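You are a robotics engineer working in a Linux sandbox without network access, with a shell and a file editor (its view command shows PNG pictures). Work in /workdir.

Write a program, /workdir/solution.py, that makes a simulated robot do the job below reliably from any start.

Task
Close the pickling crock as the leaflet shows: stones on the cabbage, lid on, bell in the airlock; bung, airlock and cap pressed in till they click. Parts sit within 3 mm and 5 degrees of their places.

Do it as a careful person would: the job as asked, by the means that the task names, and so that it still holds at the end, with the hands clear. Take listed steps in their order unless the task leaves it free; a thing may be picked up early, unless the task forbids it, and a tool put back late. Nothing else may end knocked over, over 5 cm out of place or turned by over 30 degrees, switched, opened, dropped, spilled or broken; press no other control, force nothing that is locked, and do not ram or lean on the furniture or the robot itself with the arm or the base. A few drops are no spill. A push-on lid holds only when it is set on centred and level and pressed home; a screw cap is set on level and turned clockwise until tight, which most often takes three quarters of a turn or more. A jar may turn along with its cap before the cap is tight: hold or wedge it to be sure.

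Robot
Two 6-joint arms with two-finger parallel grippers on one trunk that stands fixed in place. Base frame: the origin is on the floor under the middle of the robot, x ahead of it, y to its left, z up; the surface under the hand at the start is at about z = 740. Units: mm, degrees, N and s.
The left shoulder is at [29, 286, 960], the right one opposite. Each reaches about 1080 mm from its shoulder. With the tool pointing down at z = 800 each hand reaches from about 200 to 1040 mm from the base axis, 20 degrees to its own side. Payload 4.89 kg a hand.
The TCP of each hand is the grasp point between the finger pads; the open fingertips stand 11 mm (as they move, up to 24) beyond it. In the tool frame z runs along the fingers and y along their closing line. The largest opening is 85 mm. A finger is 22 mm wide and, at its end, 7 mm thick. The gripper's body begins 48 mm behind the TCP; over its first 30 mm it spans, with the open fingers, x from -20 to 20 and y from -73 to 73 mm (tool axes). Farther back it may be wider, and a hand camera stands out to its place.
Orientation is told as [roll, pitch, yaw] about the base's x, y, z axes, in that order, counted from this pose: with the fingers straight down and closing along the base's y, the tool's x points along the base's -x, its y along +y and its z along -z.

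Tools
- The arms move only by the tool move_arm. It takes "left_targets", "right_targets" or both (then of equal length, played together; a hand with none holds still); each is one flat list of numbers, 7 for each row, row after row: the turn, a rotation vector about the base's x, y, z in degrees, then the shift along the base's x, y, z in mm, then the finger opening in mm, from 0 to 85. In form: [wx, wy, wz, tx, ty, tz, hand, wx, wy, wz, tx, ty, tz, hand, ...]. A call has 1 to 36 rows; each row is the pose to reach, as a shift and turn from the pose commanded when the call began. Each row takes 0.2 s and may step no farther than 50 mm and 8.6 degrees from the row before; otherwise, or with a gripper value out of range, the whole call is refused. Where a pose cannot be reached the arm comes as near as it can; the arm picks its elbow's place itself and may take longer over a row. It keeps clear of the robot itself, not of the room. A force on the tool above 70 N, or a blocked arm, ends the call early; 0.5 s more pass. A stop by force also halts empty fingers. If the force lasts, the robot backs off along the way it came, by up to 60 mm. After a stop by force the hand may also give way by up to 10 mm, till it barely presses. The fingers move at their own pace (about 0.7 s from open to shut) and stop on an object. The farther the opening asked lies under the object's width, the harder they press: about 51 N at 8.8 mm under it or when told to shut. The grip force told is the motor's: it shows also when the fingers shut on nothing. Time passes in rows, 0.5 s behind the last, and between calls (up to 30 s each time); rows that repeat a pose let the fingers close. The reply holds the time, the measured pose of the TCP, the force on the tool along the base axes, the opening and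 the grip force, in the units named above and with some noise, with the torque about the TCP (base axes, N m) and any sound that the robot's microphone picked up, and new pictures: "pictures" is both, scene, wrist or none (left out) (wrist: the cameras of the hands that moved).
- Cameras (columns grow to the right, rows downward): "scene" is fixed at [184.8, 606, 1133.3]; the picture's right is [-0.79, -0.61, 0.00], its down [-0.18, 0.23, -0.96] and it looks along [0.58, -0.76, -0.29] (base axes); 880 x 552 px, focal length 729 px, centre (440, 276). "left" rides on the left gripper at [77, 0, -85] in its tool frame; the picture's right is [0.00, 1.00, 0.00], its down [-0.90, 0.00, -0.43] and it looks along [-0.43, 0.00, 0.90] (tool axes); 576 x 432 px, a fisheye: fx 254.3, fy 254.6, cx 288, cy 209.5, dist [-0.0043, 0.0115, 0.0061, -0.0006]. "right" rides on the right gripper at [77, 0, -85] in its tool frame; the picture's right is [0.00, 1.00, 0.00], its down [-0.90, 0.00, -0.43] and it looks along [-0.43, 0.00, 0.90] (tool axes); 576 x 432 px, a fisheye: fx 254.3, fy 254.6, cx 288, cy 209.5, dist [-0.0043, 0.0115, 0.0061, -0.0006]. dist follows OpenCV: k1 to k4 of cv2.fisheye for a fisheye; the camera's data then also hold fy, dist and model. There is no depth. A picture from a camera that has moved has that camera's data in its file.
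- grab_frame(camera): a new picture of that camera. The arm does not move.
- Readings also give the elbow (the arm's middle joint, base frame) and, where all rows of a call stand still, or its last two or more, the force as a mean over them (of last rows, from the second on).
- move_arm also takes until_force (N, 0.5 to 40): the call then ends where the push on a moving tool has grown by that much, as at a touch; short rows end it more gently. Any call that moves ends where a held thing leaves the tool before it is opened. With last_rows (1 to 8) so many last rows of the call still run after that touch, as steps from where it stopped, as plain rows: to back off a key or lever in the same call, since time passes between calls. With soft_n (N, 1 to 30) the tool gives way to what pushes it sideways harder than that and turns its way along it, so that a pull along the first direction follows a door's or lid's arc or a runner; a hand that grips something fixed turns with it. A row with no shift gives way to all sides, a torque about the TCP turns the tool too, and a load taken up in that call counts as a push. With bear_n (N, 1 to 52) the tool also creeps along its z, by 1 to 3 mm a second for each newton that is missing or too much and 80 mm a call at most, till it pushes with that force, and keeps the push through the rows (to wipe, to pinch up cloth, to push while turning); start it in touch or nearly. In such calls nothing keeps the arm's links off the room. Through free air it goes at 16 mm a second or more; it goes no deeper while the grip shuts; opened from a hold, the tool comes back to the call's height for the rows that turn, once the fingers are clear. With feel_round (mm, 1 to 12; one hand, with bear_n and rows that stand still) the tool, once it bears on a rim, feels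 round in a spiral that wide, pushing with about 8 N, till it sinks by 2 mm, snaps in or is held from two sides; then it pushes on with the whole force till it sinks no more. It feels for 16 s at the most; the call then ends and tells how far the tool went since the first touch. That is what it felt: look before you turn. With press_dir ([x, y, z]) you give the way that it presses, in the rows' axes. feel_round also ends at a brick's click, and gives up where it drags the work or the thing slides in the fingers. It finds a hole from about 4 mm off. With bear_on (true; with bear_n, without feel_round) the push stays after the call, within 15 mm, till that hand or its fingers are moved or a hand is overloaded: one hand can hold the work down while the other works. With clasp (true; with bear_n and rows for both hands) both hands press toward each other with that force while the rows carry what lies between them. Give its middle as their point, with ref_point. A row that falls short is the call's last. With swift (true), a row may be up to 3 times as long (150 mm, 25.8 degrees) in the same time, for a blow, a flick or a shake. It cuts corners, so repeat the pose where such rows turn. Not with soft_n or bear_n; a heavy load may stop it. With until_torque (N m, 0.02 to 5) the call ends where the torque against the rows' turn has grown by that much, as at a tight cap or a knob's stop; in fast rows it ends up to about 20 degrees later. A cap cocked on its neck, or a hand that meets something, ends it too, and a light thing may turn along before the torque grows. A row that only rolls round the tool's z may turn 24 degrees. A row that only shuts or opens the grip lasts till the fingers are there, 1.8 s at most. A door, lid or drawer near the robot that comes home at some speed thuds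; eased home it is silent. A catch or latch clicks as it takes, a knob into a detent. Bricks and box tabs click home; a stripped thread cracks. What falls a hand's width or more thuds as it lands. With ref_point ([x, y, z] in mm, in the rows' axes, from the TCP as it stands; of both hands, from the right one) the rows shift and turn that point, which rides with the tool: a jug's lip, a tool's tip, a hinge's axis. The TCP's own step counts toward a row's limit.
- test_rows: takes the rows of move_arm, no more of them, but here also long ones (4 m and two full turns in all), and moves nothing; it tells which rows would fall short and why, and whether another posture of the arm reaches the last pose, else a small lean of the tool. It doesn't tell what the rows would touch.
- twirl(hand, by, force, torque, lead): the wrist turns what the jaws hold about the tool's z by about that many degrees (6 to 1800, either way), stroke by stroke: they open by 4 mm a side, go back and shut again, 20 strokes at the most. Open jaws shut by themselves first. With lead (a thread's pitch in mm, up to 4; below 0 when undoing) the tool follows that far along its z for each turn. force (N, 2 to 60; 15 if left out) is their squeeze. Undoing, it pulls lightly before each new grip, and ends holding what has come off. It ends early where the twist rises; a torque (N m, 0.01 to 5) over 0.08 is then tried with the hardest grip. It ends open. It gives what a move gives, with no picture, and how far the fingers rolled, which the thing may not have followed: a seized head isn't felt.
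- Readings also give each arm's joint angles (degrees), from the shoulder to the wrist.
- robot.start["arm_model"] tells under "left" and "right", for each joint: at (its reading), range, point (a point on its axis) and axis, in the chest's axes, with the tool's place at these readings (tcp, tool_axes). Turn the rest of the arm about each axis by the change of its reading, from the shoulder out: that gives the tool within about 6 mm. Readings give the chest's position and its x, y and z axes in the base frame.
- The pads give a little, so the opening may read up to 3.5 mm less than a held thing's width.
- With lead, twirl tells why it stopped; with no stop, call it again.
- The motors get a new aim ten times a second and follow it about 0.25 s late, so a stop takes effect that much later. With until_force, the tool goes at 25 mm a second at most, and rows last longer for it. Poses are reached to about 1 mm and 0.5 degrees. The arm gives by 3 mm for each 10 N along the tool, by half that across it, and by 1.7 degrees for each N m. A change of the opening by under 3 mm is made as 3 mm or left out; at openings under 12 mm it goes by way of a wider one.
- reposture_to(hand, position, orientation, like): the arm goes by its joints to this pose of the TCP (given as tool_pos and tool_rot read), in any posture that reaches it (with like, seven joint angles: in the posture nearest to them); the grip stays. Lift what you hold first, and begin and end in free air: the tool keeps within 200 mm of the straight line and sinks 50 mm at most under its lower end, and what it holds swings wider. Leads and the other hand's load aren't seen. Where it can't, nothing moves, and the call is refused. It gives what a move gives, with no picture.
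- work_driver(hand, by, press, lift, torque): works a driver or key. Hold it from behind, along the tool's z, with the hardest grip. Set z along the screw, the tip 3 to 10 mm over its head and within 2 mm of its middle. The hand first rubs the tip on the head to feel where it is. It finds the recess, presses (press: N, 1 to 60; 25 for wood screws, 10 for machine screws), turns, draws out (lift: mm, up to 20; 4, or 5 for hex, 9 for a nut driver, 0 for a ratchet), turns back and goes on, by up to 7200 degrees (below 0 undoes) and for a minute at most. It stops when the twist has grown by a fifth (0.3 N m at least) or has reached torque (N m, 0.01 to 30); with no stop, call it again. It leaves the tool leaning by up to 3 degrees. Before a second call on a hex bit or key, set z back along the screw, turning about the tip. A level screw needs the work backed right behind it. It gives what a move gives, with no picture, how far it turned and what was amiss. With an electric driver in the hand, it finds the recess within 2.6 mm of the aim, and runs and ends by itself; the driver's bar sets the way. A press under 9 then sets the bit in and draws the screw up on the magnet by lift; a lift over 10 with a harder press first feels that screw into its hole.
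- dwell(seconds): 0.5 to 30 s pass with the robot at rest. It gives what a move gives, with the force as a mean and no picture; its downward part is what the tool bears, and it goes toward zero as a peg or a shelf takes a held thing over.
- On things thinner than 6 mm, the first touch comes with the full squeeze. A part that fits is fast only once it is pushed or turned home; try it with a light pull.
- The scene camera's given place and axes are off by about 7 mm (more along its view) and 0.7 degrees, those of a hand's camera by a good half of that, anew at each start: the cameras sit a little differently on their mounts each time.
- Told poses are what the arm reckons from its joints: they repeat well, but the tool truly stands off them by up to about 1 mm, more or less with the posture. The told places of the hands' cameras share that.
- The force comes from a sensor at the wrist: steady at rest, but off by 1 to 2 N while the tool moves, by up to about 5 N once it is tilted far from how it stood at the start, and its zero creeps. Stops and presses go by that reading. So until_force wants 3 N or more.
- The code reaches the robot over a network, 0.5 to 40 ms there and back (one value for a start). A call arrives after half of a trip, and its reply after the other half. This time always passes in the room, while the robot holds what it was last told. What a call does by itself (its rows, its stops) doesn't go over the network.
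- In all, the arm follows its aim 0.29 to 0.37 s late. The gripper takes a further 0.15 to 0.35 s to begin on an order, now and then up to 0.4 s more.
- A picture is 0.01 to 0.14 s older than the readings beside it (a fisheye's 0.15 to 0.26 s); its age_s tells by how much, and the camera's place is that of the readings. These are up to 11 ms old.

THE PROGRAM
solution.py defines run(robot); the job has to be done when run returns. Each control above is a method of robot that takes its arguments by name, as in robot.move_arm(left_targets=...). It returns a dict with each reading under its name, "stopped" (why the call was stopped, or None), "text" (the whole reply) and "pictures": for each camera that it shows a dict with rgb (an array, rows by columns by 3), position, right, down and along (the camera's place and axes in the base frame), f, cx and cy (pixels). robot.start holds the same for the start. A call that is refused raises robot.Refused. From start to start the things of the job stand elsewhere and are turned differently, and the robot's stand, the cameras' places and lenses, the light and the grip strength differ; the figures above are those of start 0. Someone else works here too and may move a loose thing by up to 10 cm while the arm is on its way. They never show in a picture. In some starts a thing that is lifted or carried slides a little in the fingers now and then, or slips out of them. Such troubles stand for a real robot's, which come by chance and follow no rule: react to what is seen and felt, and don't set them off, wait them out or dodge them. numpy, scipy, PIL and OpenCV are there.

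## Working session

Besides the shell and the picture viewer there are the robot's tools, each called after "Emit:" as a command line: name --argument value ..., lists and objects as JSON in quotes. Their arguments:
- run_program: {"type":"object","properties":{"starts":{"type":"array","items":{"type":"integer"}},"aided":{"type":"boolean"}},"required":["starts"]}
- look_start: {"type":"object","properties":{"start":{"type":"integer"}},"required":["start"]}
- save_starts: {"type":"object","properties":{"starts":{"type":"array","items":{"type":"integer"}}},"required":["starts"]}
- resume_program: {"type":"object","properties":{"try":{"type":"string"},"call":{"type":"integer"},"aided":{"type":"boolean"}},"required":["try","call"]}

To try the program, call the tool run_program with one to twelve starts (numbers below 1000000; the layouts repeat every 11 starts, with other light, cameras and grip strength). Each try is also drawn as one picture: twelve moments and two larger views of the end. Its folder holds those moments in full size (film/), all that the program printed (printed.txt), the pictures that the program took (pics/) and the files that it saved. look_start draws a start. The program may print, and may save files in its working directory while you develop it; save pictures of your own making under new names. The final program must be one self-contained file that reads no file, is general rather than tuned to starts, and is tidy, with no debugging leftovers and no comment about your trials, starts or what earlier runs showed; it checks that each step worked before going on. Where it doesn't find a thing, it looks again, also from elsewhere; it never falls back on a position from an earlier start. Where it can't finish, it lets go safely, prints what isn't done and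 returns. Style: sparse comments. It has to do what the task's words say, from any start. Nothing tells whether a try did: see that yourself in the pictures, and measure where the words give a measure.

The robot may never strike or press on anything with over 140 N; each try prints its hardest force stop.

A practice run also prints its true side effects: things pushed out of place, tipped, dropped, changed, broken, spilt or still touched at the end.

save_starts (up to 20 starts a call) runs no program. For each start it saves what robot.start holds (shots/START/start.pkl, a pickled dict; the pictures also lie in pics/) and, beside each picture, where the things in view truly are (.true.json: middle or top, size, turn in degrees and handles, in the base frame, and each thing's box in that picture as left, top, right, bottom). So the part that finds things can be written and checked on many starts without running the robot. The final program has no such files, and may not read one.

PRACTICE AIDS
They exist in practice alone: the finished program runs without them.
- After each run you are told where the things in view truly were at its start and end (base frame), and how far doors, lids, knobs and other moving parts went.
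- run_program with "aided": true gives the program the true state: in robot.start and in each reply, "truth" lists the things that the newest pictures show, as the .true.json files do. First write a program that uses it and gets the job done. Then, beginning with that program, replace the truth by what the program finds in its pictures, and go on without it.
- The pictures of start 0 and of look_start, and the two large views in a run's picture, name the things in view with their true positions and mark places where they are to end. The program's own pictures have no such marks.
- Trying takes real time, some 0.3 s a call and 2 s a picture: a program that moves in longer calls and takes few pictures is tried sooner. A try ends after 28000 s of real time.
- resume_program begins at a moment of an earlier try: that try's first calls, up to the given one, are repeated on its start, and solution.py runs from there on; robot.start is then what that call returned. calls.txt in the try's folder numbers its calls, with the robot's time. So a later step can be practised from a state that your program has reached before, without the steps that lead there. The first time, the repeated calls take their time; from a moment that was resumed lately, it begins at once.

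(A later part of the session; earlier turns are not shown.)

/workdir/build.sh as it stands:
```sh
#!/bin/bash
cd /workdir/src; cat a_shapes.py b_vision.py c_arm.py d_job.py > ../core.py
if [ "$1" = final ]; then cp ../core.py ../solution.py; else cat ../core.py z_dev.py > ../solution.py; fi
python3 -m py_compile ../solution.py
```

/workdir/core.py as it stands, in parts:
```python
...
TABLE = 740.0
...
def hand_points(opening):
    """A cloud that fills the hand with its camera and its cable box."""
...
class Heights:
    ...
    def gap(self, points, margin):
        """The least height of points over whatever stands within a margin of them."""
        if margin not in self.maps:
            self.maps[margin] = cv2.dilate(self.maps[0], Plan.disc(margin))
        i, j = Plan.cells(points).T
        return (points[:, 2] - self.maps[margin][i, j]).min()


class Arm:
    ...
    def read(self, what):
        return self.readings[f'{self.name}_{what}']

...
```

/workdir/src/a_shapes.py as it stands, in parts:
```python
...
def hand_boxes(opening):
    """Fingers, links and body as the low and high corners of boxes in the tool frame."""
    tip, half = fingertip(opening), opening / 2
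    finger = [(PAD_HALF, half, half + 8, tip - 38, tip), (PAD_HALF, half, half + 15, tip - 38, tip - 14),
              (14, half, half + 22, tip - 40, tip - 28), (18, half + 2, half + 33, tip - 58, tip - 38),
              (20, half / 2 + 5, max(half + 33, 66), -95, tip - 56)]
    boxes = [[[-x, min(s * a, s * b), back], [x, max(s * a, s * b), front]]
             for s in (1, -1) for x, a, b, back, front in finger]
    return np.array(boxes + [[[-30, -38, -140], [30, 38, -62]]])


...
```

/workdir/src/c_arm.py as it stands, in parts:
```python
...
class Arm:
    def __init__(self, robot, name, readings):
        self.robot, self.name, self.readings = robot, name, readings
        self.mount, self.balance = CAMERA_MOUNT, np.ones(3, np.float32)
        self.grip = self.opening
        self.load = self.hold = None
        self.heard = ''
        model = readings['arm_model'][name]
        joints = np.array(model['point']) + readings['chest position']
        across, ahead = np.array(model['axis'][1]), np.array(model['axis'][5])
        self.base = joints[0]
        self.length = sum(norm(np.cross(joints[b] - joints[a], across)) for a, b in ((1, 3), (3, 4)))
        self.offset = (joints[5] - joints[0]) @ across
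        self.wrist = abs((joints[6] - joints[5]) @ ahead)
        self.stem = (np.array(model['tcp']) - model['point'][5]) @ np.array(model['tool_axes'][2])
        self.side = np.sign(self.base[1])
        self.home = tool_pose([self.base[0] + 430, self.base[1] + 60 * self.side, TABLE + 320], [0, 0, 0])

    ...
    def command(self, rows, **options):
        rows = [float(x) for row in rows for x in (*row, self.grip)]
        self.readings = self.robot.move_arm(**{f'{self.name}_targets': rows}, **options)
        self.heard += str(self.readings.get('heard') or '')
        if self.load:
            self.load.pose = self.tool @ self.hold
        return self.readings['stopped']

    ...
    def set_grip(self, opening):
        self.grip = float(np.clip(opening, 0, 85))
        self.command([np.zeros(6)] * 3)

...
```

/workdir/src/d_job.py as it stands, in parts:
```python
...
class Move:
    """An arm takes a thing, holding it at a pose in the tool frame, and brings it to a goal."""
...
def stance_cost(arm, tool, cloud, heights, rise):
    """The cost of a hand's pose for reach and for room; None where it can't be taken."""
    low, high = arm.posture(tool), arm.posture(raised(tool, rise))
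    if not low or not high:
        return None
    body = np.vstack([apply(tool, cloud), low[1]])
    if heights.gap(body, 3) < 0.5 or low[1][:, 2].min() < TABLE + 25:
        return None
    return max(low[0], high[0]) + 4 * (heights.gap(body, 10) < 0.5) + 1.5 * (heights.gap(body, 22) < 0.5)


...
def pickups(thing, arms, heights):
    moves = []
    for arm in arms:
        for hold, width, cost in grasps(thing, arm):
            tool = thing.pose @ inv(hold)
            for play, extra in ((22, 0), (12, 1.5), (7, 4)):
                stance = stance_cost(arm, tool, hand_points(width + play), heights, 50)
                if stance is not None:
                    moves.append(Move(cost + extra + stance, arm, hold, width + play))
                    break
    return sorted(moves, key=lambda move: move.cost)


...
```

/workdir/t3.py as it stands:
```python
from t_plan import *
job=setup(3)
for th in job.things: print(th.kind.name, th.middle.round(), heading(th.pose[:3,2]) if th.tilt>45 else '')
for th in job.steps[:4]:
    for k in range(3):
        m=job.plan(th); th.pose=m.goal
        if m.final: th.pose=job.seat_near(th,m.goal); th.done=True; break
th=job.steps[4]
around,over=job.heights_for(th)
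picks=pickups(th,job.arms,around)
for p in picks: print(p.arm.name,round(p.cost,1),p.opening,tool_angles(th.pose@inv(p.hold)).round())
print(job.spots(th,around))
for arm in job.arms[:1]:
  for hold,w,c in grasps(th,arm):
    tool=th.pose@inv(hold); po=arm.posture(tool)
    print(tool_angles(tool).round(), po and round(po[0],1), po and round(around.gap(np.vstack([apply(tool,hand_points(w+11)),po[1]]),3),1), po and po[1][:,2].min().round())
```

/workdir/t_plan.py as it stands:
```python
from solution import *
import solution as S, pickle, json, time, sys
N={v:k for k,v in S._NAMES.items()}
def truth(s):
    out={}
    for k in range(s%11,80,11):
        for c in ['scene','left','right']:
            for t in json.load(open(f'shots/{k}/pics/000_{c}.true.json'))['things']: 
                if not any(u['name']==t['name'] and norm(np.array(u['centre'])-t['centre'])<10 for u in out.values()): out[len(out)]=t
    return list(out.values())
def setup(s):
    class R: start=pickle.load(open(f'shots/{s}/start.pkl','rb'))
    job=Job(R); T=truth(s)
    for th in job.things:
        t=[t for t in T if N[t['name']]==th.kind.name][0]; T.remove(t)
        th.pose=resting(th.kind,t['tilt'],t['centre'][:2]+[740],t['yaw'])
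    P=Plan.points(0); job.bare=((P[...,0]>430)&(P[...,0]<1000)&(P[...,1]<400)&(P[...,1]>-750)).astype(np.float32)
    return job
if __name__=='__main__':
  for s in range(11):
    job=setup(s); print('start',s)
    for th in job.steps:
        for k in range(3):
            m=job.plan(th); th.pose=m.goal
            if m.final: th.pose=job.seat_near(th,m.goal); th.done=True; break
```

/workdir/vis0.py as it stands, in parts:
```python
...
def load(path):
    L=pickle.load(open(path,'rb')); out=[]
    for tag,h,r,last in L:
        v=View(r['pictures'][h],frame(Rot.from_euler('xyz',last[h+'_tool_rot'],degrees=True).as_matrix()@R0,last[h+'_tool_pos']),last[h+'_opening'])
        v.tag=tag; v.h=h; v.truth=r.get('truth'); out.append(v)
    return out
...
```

```bash
cd /workdir && sed -i 's/hand_points(w+11)/hand_points(w+7)/' t3.py && python3 t3.py | tail -32; python3 - <<'E'
import json
for c in ['left','scene']:
  for t in json.load(open(f'/workdir/shots/3/pics/000_{c}.true.json'))['things']:
    if 'airlock' in t['name']: print(t)
E
```

```text
[ 0. 40.  1.] None None None
[ 0. 40.  1.] None None None
[-0. 30.  1.] None None None
[-0. 30.  1.] None None None
[ 0. 15.  1.] 1.8 -11.3 939.0
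[ 0. 15.  1.] 2.0 -1.2 948.0
[0. 0. 1.] 0.0 -9.2 947.0
[0. 0. 1.] 0.0 -0.7 956.0
[  0. -15.   1.] 0.0 -11.3 914.0
[  0. -15.   1.] 0.0 -3.1 922.0
[  0. -30.   1.] 0.0 -12.8 866.0
[  0. -30.   1.] 0.0 -5.5 873.0
[ -0. -38.   1.] 0.0 -13.7 835.0
[ -0. -38.   1.] 0.0 -7.0 842.0
[   0.   55. -179.] None None None
[   0.   55. -179.] None None None
[   0.   48. -179.] None None None
[   0.   48. -179.] None None None
[   0.   40. -179.] None None None
[   0.   40. -179.] None None None
[   0.   30. -179.] None None None
[   0.   30. -179.] None None None
[   0.   15. -179.] None None None
[   0.   15. -179.] None None None
[   0.    0. -179.] None None None
[   0.    0. -179.] None None None
[   0.  -15. -179.] None None None
[   0.  -15. -179.] None None None
[   0.  -30. -179.] None None None
[   0.  -30. -179.] None None None
[   0.  -38. -179.] None None None
[   0.  -38. -179.] None None None
{'name': 'airlock', 'centre': [857.0, 175.0, 758.0], 'size': [36.0, 36.0, 84.0], 'yaw': 1.0, 'tilt': 90, 'foot_top_z': [740.0, 776.0], 'box': [277, 271, 295, 310]}
{'name': 'airlock cap', 'centre': [978.0, -563.0, 746.0], 'size': [43.0, 43.0, 12.0], 'yaw': 112.0, 'tilt': 0, 'foot_top_z': [740.0, 752.0], 'box': [47, 285, 59, 299]}
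{'name': 'airlock holder', 'centre': [840.0, 250.0, 754.0], 'size': [70.0, 70.0, 28.0], 'yaw': -90.0, 'tilt': 0, 'foot_top_z': [740.0, 768.0], 'box': [305, 261, 347, 299]}
{'name': 'airlock', 'centre': [857.0, 175.0, 758.0], 'size': [36.0, 36.0, 84.0], 'yaw': 1.0, 'tilt': 90, 'foot_top_z': [740.0, 776.0], 'box': [390, 214, 436, 236]}
{'name': 'airlock cap', 'centre': [978.0, -563.0, 746.0], 'size': [43.0, 43.0, 12.0], 'yaw': 112.0, 'tilt': 0, 'foot_top_z': [740.0, 752.0], 'box': [666, 460, 709, 495]}
{'name': 'airlock holder', 'centre': [840.0, 250.0, 754.0], 'size': [70.0, 70.0, 28.0], 'yaw': -90.0, 'tilt': 0, 'foot_top_z': [740.0, 768.0], 'box': [374, 200, 416, 230]}
```

```bash
cd /workdir && python3 - <<'E'
p='src/d_job.py'; s=open(p).read()
s=s.replace("""    if heights.gap(body, 3) < 0.5 or low[1][:, 2].min() < TABLE + 25:
        return None
    return max(low[0], high[0]) + 4 * (heights.gap(body, 10) < 0.5) + 1.5 * (heights.gap(body, 22) < 0.5)
""","""    if heights.gap(body, 0) < 0.5 or low[1][:, 2].min() < TABLE + 25:
        return None
    tight = sum(cost for margin, cost in ((3, 8), (10, 4), (22, 1.5)) if heights.gap(body, margin) < 0.5)
    return max(low[0], high[0]) + tight
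""")
s=s.replace("""            for play, extra in ((22, 0), (12, 1.5), (7, 4)):
                stance = stance_cost(arm, tool, hand_points(width + play), heights, 50)
                if stance is not None:
                    moves.append(Move(cost + extra + stance, arm, hold, width + play))
                    break
""","""            ways = []
            for play, extra in ((22, 0), (12, 1.5), (7, 4)):
                stance = stance_cost(arm, tool, hand_points(width + play), heights, 50)
                if stance is not None:
                    ways.append(Move(cost + extra + stance, arm, hold, width + play))
                    if stance < 1.5:
                        break
            moves += sorted(ways, key=lambda move: move.cost)[:1]
""")
open(p,'w').write(s)
E
./build.sh && time python3 t_plan.py | sed -n '/start 3/,$p'
```

```text
start 3
  0   0.0 plan stone pick [0.0, 0.0, -58.0] right final cost 0.9 open 36 place [878.0, -172.0, 851.0] [0.0, 0.0, -0.0] 
  0   0.0 plan stone pick [0.0, -8.0, 16.0] right final cost 0.2 open 36 place [877.0, -108.0, 853.0] [-0.0, -8.0, -0.0] 
  0   0.0 plan lid pick [0.0, -8.0, -12.0] right final cost 0.2 open 68 place [878.0, -140.0, 891.0] [-0.0, -8.0, 11.0] 
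  0   0.0 plan bung pick [0.0, -8.0, -7.0] right final cost 0.2 open 56 place [877.0, -140.0, 911.0] [0.0, -8.0, 10.0] 
  0   0.0 plan airlock pick [0.0, 0.0, 1.0] left RELAY cost 18.9 open 58 place [572.0, 79.0, 776.0] [0.0, 0.0, -30.0] (3.0s)
  0   0.0 plan airlock pick [0.0, 55.0, -30.0] left final cost 0.4 open 58 place [871.0, -136.0, 931.0] [0.0, -35.0, -30.0] 
  0   0.0 plan bell pick [0.0, -16.0, 1.0] right final cost 0.6 open 46 place [876.0, -141.0, 985.0] [0.0, -16.0, 16.0] 
  0   0.0 plan cap pick [0.0, -16.0, -24.0] right final cost 0.6 open 65 place [876.0, -140.0, 976.0] [-0.0, -16.0, 14.0] 
start 4
  0   0.0 plan stone pick [0.0, 0.0, -14.0] right final cost 0.2 open 36 place [837.0, -195.0, 851.0] [0.0, 0.0, -0.0] 
  0   0.0 plan stone pick [0.0, -16.0, 24.0] right RELAY cost 5.9 open 36 place [569.0, 35.0, 785.0] [0.0, -16.0, 120.0] 
  0   0.0 plan stone pick [0.0, 0.0, -60.0] right final cost 1.0 open 36 place [837.0, -259.0, 851.0] [0.0, 0.0, 0.0] 
  0   0.0 plan lid pick [0.0, 0.0, -28.0] right final cost 0.0 open 68 place [837.0, -227.0, 890.0] [0.0, 0.0, -0.0] 
  0   0.0 plan bung pick [0.0, 0.0, -3.0] right final cost 0.0 open 56 place [837.0, -227.0, 910.0] [0.0, 0.0, 7.0] 
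  0   0.0 plan airlock pick [0.0, 40.0, 171.0] right final cost 3.6 open 58 place [827.0, -227.0, 929.0] [0.0, -50.0, -0.0] 
  0   0.0 plan bell pick [0.0, 0.0, -12.0] right final cost 0.0 open 46 place [837.0, -227.0, 982.0] [0.0, 0.0, -1.0] 
  0   0.0 plan cap pick [0.0, -8.0, -15.0] right final cost 0.2 open 65 place [836.0, -227.0, 975.0] [-0.0, -8.0, -1.0] Traceback (most recent call last):
  File "/workdir/t_plan.py", line 21, in <module>
    job=setup(s); print('start',s)
  File "/workdir/t_plan.py", line 15, in setup
    t=[t for t in T if N[t['name']]==th.kind.name][0]; T.remove(t)
                       ~^^^^^^^^^^^
KeyError: 'leaflet'

real	0m14.380s
user	0m14.495s
sys	0m0.086s
```

```bash
cd /workdir && sed -i 's/(PAD_HALF, half, half + 15, tip - 38, tip - 14)/(PAD_HALF, half, half + 15, tip - 38, tip - 17)/' src/a_shapes.py && sed -i "s/if N\[t\['name'\]\]==th/if N.get(t['name'])==th/" t_plan.py && ./build.sh && python3 - <<'E'
import json,glob
from t_plan import *
for s in range(11):
    T=truth(s)
    print(s,[ (t['name'],t['centre'],t['size'],t['yaw'],t['tilt']) for t in T if t['name'] not in N or t['name']=='pickling crock'])
E
time python3 t_plan.py | sed -n '/start 3/,$p'
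```

```text
0 [('pickling crock', [823.0, -172.0, 797.0], [176.0, 176.0, 115.0], -71.0, 0)]
1 [('pickling crock', [545.0, -83.0, 797.0], [176.0, 176.0, 115.0], -55.0, 0)]
2 [('pickling crock', [818.0, -131.0, 797.0], [176.0, 176.0, 115.0], -4.0, 0)]
3 [('pickling crock', [878.0, -140.0, 797.0], [176.0, 176.0, 115.0], 97.0, 0)]
4 [('pickling crock', [837.0, -227.0, 797.0], [176.0, 176.0, 115.0], -17.0, 0)]
5 [('pickling crock', [794.0, -172.0, 797.0], [176.0, 176.0, 115.0], -90.0, 0), ('leaflet', [1049.0, -235.0, 873.0], [420.0, 193.0, 265.0], -96.0, 0)]
6 [('pickling crock', [827.0, -86.0, 797.0], [176.0, 176.0, 115.0], -177.0, 0)]
7 [('pickling crock', [840.0, -97.0, 797.0], [176.0, 176.0, 115.0], 86.0, 0)]
8 [('pickling crock', [856.0, -311.0, 797.0], [176.0, 176.0, 115.0], 0.0, 0)]
9 [('pickling crock', [792.0, -235.0, 797.0], [176.0, 176.0, 115.0], -90.0, 0)]
10 [('pickling crock', [822.0, -129.0, 797.0], [176.0, 176.0, 115.0], -75.0, 0)]
start 3
  0   0.0 plan stone pick [0.0, 0.0, -58.0] right final cost 0.9 open 36 place [878.0, -172.0, 851.0] [0.0, 0.0, -0.0] 
  0   0.0 plan stone pick [0.0, -8.0, 16.0] right final cost 0.2 open 36 place [877.0, -108.0, 853.0] [-0.0, -8.0, -0.0] 
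  0   0.0 plan lid pick [0.0, -8.0, -12.0] right final cost 0.2 open 68 place [878.0, -140.0, 891.0] [-0.0, -8.0, 11.0] 
  0   0.0 plan bung pick [0.0, -8.0, -7.0] right final cost 0.2 open 56 place [877.0, -140.0, 911.0] [0.0, -8.0, 10.0] 
  0   0.0 plan airlock pick [0.0, 0.0, 1.0] left RELAY cost 12.4 open 48 place [572.0, 79.0, 776.0] [0.0, 0.0, -30.0] (2.9s)
  0   0.0 plan airlock pick [0.0, 55.0, -30.0] left final cost 0.4 open 58 place [871.0, -136.0, 931.0] [0.0, -35.0, -30.0] 
  0   0.0 plan bell pick [0.0, -16.0, 1.0] right final cost 0.6 open 46 place [876.0, -141.0, 985.0] [0.0, -16.0, 16.0] 
  0   0.0 plan cap pick [0.0, -16.0, -24.0] right final cost 0.6 open 65 place [876.0, -140.0, 976.0] [-0.0, -16.0, 14.0] 
start 4
  0   0.0 plan stone pick [0.0, 0.0, -14.0] right final cost 0.2 open 36 place [837.0, -195.0, 851.0] [0.0, 0.0, -0.0] 
  0   0.0 plan stone pick [0.0, -16.0, 24.0] right RELAY cost 5.9 open 36 place [569.0, 35.0, 785.0] [0.0, -16.0, 120.0] 
  0   0.0 plan stone pick [0.0, 0.0, -60.0] right final cost 1.0 open 36 place [837.0, -259.0, 851.0] [0.0, 0.0, 0.0] 
  0   0.0 plan lid pick [0.0, 0.0, -28.0] right final cost 0.0 open 68 place [837.0, -227.0, 890.0] [0.0, 0.0, -0.0] 
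  0   0.0 plan bung pick [0.0, 0.0, -3.0] right final cost 0.0 open 56 place [837.0, -227.0, 910.0] [0.0, 0.0, 7.0] 
  0   0.0 plan airlock pick [0.0, 40.0, 171.0] right final cost 3.6 open 58 place [827.0, -227.0, 929.0] [0.0, -50.0, -0.0] 
  0   0.0 plan bell pick [0.0, 0.0, -12.0] right final cost 0.0 open 46 place [837.0, -227.0, 982.0] [0.0, 0.0, -1.0] 
  0   0.0 plan cap pick [0.0, -8.0, -15.0] right final cost 0.2 open 65 place [836.0, -227.0, 975.0] [-0.0, -8.0, -1.0] 
start 5
  0   0.0 plan stone pick [0.0, 0.0, 96.0] right final cost 0.5 open 36 place [786.0, -141.0, 851.0] [0.0, 0.0, 15.0] 
  0   0.0 plan stone pick [0.0, 0.0, -55.0] right final cost 2.8 open 36 place [802.0, -203.0, 851.0] [0.0, 0.0, 15.0] 
  0   0.0 plan lid pick [0.0, 0.0, -14.0] right final cost 0.0 open 68 place [794.0, -172.0, 890.0] [0.0, 0.0, 16.0] 
  0   0.0 plan bung pick [0.0, 0.0, -24.0] right final cost 0.0 open 56 place [794.0, -172.0, 910.0] [0.0, 0.0, 4.0] 
  0   0.0 plan airlock pick [-0.0, 30.0, 34.0] right final cost 2.6 open 58 place [784.0, -175.0, 927.0] [-0.0, -60.0, 15.0] 
  0   0.0 plan bell pick [0.0, 0.0, 12.0] right final cost 0.0 open 46 place [794.0, -172.0, 982.0] [0.0, 0.0, 9.0] 
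  0   0.0 plan cap pick [0.0, 0.0, -27.0] right final cost 0.0 open 65 place [794.0, -172.0, 974.0] [0.0, 0.0, 15.0] 
start 6
  0   0.0 plan stone pick [0.0, 0.0, 7.0] right final cost 0.1 open 36 place [835.0, -117.0, 851.0] [0.0, 0.0, 15.0] 
  0   0.0 plan stone pick [0.0, -8.0, -152.0] left final cost 3.7 open 36 place [818.0, -55.0, 853.0] [0.0, -8.0, 15.0] 
  0   0.0 plan lid pick [0.0, 0.0, -7.0] right final cost 0.0 open 68 place [827.0, -86.0, 890.0] [0.0, 0.0, 13.0] 
  0   0.0 plan bung pick [-0.0, -8.0, 41.0] right final cost 5.8 open 56 place [826.0, -86.0, 911.0] [-0.0, -8.0, 18.0] 
  0   0.0 plan airlock pick [0.0, 0.0, -38.0] left RELAY cost 3.7 open 58 place [574.0, 84.0, 767.0] [0.0, 0.0, -0.0] (3.2s)
  0   0.0 plan airlock pick [0.0, 55.0, 0.0] left final cost 0.5 open 58 place [820.0, -82.0, 931.0] [-0.0, -35.0, -30.0] 
  0   0.0 plan bell pick [0.0, -8.0, 6.0] right final cost 0.2 open 46 place [826.0, -86.0, 984.0] [0.0, -8.0, 11.0] 
  0   0.0 plan cap pick [0.0, -8.0, -25.0] right final cost 0.2 open 65 place [826.0, -86.0, 975.0] [-0.0, -8.0, 12.0] 
start 7
  0   0.0 plan stone pick [0.0, -16.0, -18.0] left final cost 0.8 open 36 place [816.0, -118.0, 853.0] [0.0, -16.0, -45.0] 
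  0   0.0 plan stone pick [0.0, -16.0, -104.0] left final cost 3.0 open 36 place [861.0, -73.0, 853.0] [0.0, -16.0, -45.0] 
  0   0.0 plan lid pick [0.0, 0.0, -6.0] right final cost 0.0 open 68 place [840.0, -97.0, 890.0] [0.0, 0.0, 8.0] 
  0   0.0 plan bung pick [0.0, 0.0, 20.0] right final cost 0.0 open 56 place [840.0, -97.0, 910.0] [0.0, 0.0, 15.0] 
  0   0.0 plan airlock pick [0.0, 48.0, 163.0] left final cost 3.9 open 58 place [832.0, -92.0, 930.0] [-0.0, -42.0, -30.0] 
  0   0.0 plan bell pick [0.0, -8.0, -16.0] right final cost 0.2 open 46 place [839.0, -97.0, 984.0] [0.0, -8.0, 12.0] 
  0   0.0 plan cap pick [-0.0, -8.0, -26.0] right final cost 0.2 open 65 place [839.0, -97.0, 975.0] [0.0, -8.0, 18.0] 
start 8
  0   0.0 plan stone pick [0.0, 0.0, 116.0] right final cost 0.9 open 36 place [856.0, -279.0, 851.0] [0.0, 0.0, -0.0] 
  0   0.0 plan stone pick [0.0, 0.0, -78.0] right final cost 2.4 open 36 place [856.0, -343.0, 851.0] [0.0, 0.0, 0.0] 
  0   0.0 plan lid pick [0.0, 0.0, -0.0] right final cost 0.0 open 68 place [856.0, -311.0, 890.0] [0.0, 0.0, 4.0] 
  0   0.0 plan bung pick [0.0, 0.0, 13.0] right final cost 0.0 open 56 place [856.0, -311.0, 910.0] [0.0, 0.0, 2.0] 
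  0   0.0 plan airlock pick [-0.0, 30.0, 124.0] left final cost 5.1 open 58 place [849.0, -304.0, 927.0] [-0.0, -60.0, -45.0] 
  0   0.0 plan bell pick [0.0, 0.0, 19.0] right final cost 0.0 open 46 place [856.0, -311.0, 982.0] [0.0, 0.0, -7.0] 
  0   0.0 plan cap pick [0.0, -16.0, 72.0] right final cost 1.7 open 65 place [854.0, -311.0, 976.0] [-0.0, -16.0, 1.0] 
start 9
  0   0.0 plan stone pick [0.0, 0.0, -17.0] right final cost 0.1 open 36 place [792.0, -267.0, 851.0] [0.0, 0.0, -0.0] 
  0   0.0 plan stone pick [0.0, -32.0, -60.0] left final cost 3.5 open 36 place [785.0, -203.0, 853.0] [-0.0, -32.0, -0.0] 
  0   0.0 plan lid pick [0.0, 0.0, -16.0] right final cost 0.0 open 68 place [792.0, -235.0, 890.0] [0.0, 0.0, -2.0] 
  0   0.0 plan bung pick [0.0, -8.0, 2.0] right final cost 0.2 open 56 place [791.0, -235.0, 911.0] [0.0, -8.0, 1.0] 
  0   0.0 plan airlock pick [-0.0, 48.0, 74.0] left final cost 2.3 open 58 place [784.0, -230.0, 930.0] [-0.0, -42.0, -30.0] 
  0   0.0 plan bell pick [0.0, 0.0, -27.0] right final cost 0.0 open 46 place [792.0, -235.0, 982.0] [0.0, 0.0, 7.0] 
  0   0.0 plan cap pick [0.0, 0.0, -38.0] right final cost 0.0 open 65 place [792.0, -235.0, 974.0] [0.0, 0.0, -2.0] Traceback (most recent call last):
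  File "/workdir/t_plan.py", line 21, in <module>
    job=setup(s); print('start',s)
  File "/workdir/t_plan.py", line 15, in setup
    t=[t for t in T if N.get(t['name'])==th.kind.name][0]; T.remove(t)
      ~~~~~~~~~~~~~~~~~~~~~~~~~~~~~~~~~~~~~~~~~~~~~~~~^^^
IndexError: list index out of range

real	0m21.027s
user	0m21.100s
sys	0m0.128s
```

Emit:
run_program --starts '[0]' --aided true

```text
start 0: the program ran to its end; ended at 0 s after 2 calls; force stops 0; side effects: none; picture: runs/009_start0/film.png
truly, at the start (base frame, mm): pickling crock middle [823.0, -172.0, 797.0], turned -71.0 degrees; pickling stone middle [585.0, -150.0, 757.0], turned 52.0 degrees; pickling stone middle [811.0, 65.0, 757.0], turned 116.0 degrees; oak lid middle [799.0, -405.0, 759.0], turned -88.0 degrees; float bell middle [833.0, -558.0, 766.0], turned 20.0 degrees; bored bung middle [730.0, -610.0, 752.0], turned -159.0 degrees; airlock middle [694.0, 271.0, 758.0], turned 84.0 degrees; airlock cap middle [585.0, -426.0, 746.0], turned -94.0 degrees; airlock holder middle [790.0, 200.0, 754.0], turned -90.0 degrees
truly, at the end (base frame, mm): pickling crock middle [823.0, -172.0, 797.0], turned -71.0 degrees; pickling stone middle [585.0, -150.0, 757.0], turned 52.0 degrees; pickling stone middle [811.0, 65.0, 757.0], turned 116.0 degrees; oak lid middle [799.0, -405.0, 759.0], turned -88.0 degrees; float bell middle [833.0, -558.0, 766.0], turned 20.0 degrees; bored bung middle [730.0, -610.0, 752.0], turned -159.0 degrees; airlock middle [694.0, 271.0, 758.0], turned 84.0 degrees; airlock cap middle [585.0, -426.0, 746.0], turned -94.0 degrees; airlock holder middle [790.0, 200.0, 754.0], turned -90.0 degrees
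Stopped: 85.2 is not a number from 0 to 85.
Traceback (most recent call last):
  File "solution.py", line 1346, in run
    try: _run(rec)
         ~~~~^^^^^
  File "solution.py", line 1286, in run
    job.withdraw()
    ~~~~~~~~~~~~^^
  File "solution.py", line 1277, in withdraw
    arm.travel(arm.home, Heights(self.others()))
    ~~~~~~~~~~^^^^^^^^^^^^^^^^^^^^^^^^^^^^^^^^^^
  File "solution.py", line 715, in travel
    return self.follow([tool_pose(row[:3], row[3:]) for row in rows])
           ~~~~~~~~~~~^^^^^^^^^^^^^^^^^^^^^^^^^^^^^^^^^^^^^^^^^^^^^^^
  File "solution.py", line 667, in follow
    stopped = self.command(rows + rows[-1:], **options)
  File "solution.py", line 651, in command
    self.readings = self.robot.move_arm(**{f'{self.name}_targets': rows}, **options)
                    ~~~~~~~~~~~~~~~~~~~^^^^^^^^^^^^^^^^^^^^^^^^^^^^^^^^^^^^^^^^^^^^^
  File "solution.py", line 1301, in call
    r = getattr(s.r, name)(**kw); _S['n'] += 1
Refused: 85.2 is not a number from 0 to 85
```

```bash
cd /workdir && sed -i 's/        self.grip = self.opening$/        self.grip = 85.0/' src/c_arm.py && sed -i 's/rows = \[float(x) for row in rows for x in (\*row, self.grip)\]/rows = [float(x) for row in rows for x in (*row, np.clip(self.grip, 0, 85))]/; s/self.grip = float(np.clip(opening, 0, 85))/self.grip = opening/' src/c_arm.py && ./build.sh && grep -n "grip" src/c_arm.py
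```

```text
25:        self.grip = 85.0
92:        rows = [float(x) for row in rows for x in (*row, np.clip(self.grip, 0, 85))]
124:    def set_grip(self, opening):
125:        self.grip = opening
130:        cloud = hand_points(max(self.opening, self.grip))
```

Emit:
run_program --starts '[0]' --aided true

```text
start 0: the program ran to its end; ended at 619 s after 422 calls; force stops 0; side effects: none; picture: runs/010_start0/film.png
truly, at the start (base frame, mm): pickling crock middle [823.0, -172.0, 797.0], turned -71.0 degrees; pickling stone middle [585.0, -150.0, 757.0], turned 52.0 degrees; pickling stone middle [811.0, 65.0, 757.0], turned 116.0 degrees; oak lid middle [799.0, -405.0, 759.0], turned -88.0 degrees; float bell middle [833.0, -558.0, 766.0], turned 20.0 degrees; bored bung middle [730.0, -610.0, 752.0], turned -159.0 degrees; airlock middle [694.0, 271.0, 758.0], turned 84.0 degrees; airlock cap middle [585.0, -426.0, 746.0], turned -94.0 degrees; airlock holder middle [790.0, 200.0, 754.0], turned -90.0 degrees
truly, at the end (base frame, mm): pickling crock middle [823.0, -172.0, 797.0], turned -71.0 degrees; oak lid middle [822.0, -173.0, 866.0], turned -59.0 degrees; float bell middle [821.0, -173.0, 926.0], turned 50.0 degrees; bored bung middle [822.0, -173.0, 884.0], turned -115.0 degrees; airlock middle [822.0, -173.0, 916.0], turned 150.0 degrees; airlock cap middle [822.0, -173.0, 956.0], turned -63.0 degrees
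1.3] 
369 538.4 check_hold airlock [823.7, -172.7, 944.7] t3.7 err [-0.3, 0.3, 0.7] T0 q[0.42, 0.59] w36.0 
369 538.4 refresh True lid [821.4, -172.4, 866.6] t0.1 err [-0.6, 0.6, 0.6] T0 q[0.69] 
371 539.5 check_hold airlock [821.8, -172.6, 945.0] t0.3 err [-0.2, 0.4, 1.0] T4 q[0.62, 0.62] w36.0 
371 539.5 refresh True lid [821.1, -172.8, 866.6] t0.1 err [-0.9, 0.2, 0.6] T0 q[0.7] 
372 542.6 lower True F[2.  0.5 1.4] foot-seat 3.5 
381 554.0    !!  ['heard: snap']
383 556.6 press True F[ 4.4 -0.3  3.1] z932.4 
387 561.2 refresh True lid [820.3, -172.5, 866.6] t0.1 err [-1.7, 0.5, 0.6] T0 q[0.64] 
387 561.2 inspect True airlock [821.1, -172.6, 916.2] t0.1 err [-0.9, 0.4, 0.2] T0 q[0.49] 
387 561.2 plan bell pick [-0.0, -0.0, -25.0] right final cost 0.0 open 46 place [820.0, -172.0, 982.0] [0.0, 0.0, 5.0] 
390 568.8 refresh True bell [835.3, -558.9, 766.0] t0.0 err [2.3, -0.9, 0.0] T0 q[1.0] 
392 570.9 refresh True bell [834.9, -559.1, 766.0] t0.0 err [1.9, -1.1, -0.0] T0 q[0.99] 
393 572.8 pick w24.0 f50 F[-0.2  0.3  0.8] 
395 577.3 check_hold bell [820.9, -171.6, 991.1] t0.3 err [1.9, -0.6, 0.1] T0 q[0.7, 0.79] w24.0 
395 577.3 refresh True lid [823.2, -173.4, 866.6] t0.1 err [1.2, -0.4, 0.6] T0 q[0.77] 
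397 578.4 check_hold bell [823.2, -173.6, 991.4] t0.3 err [2.2, -0.6, 0.4] T0 q[0.82, 0.82] w24.0 
397 578.4 refresh True lid [823.1, -173.4, 866.6] t0.1 err [1.1, -0.4, 0.6] T0 q[0.75] 
398 582.5 lower False F[-0.7  0.3  0.5] foot-seat 19.1 
402 587.2 refresh True lid [823.5, -173.4, 866.6] t0.1 err [1.5, -0.4, 0.6] T0 q[0.75] 
402 587.2 inspect True bell [823.2, -173.9, 925.9] t0.3 err [2.2, -0.9, -0.1] T0 q[0.9] 
402 587.2 plan cap pick [-0.0, 0.0, -16.0] right final cost 0.0 open 65 place [824.0, -173.0, 974.0] [0.0, -0.0, 14.0] 
404 590.9 refresh True cap [585.8, -426.3, 746.0] t0.0 err [0.8, -0.3, -0.0] T0 q[0.96] 
406 592.8 refresh True cap [586.0, -426.2, 746.0] t0.0 err [1.0, -0.2, -0.0] T0 q[0.97] 
407 594.7 pick w42.0 f50 F[0.  0.  0.5] 
409 599.0 check_hold cap [823.2, -172.7, 970.6] t0.1 err [1.2, -0.7, -0.4] T0 q[0.92, 0.96] w42.0 
409 599.0 refresh True lid [823.0, -173.1, 866.6] t0.1 err [1.0, -0.1, 0.6] T0 q[0.73] 
410 601.9 lower True F[-0.7  0.3  1.2] foot-seat 1.5 
415 608.3    !!  ['heard: snap']
416 609.5 press True F[-0.4  0.5  3. ] z974.2 
420 614.0 refresh True lid [823.2, -173.5, 866.6] t0.1 err [1.2, -0.5, 0.6] T0 q[0.79] 
420 614.0 inspect True cap [823.3, -173.4, 956.2] t0.1 err [1.3, -0.4, 0.2] T0 q[1.0] 
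The crock is closed.
```

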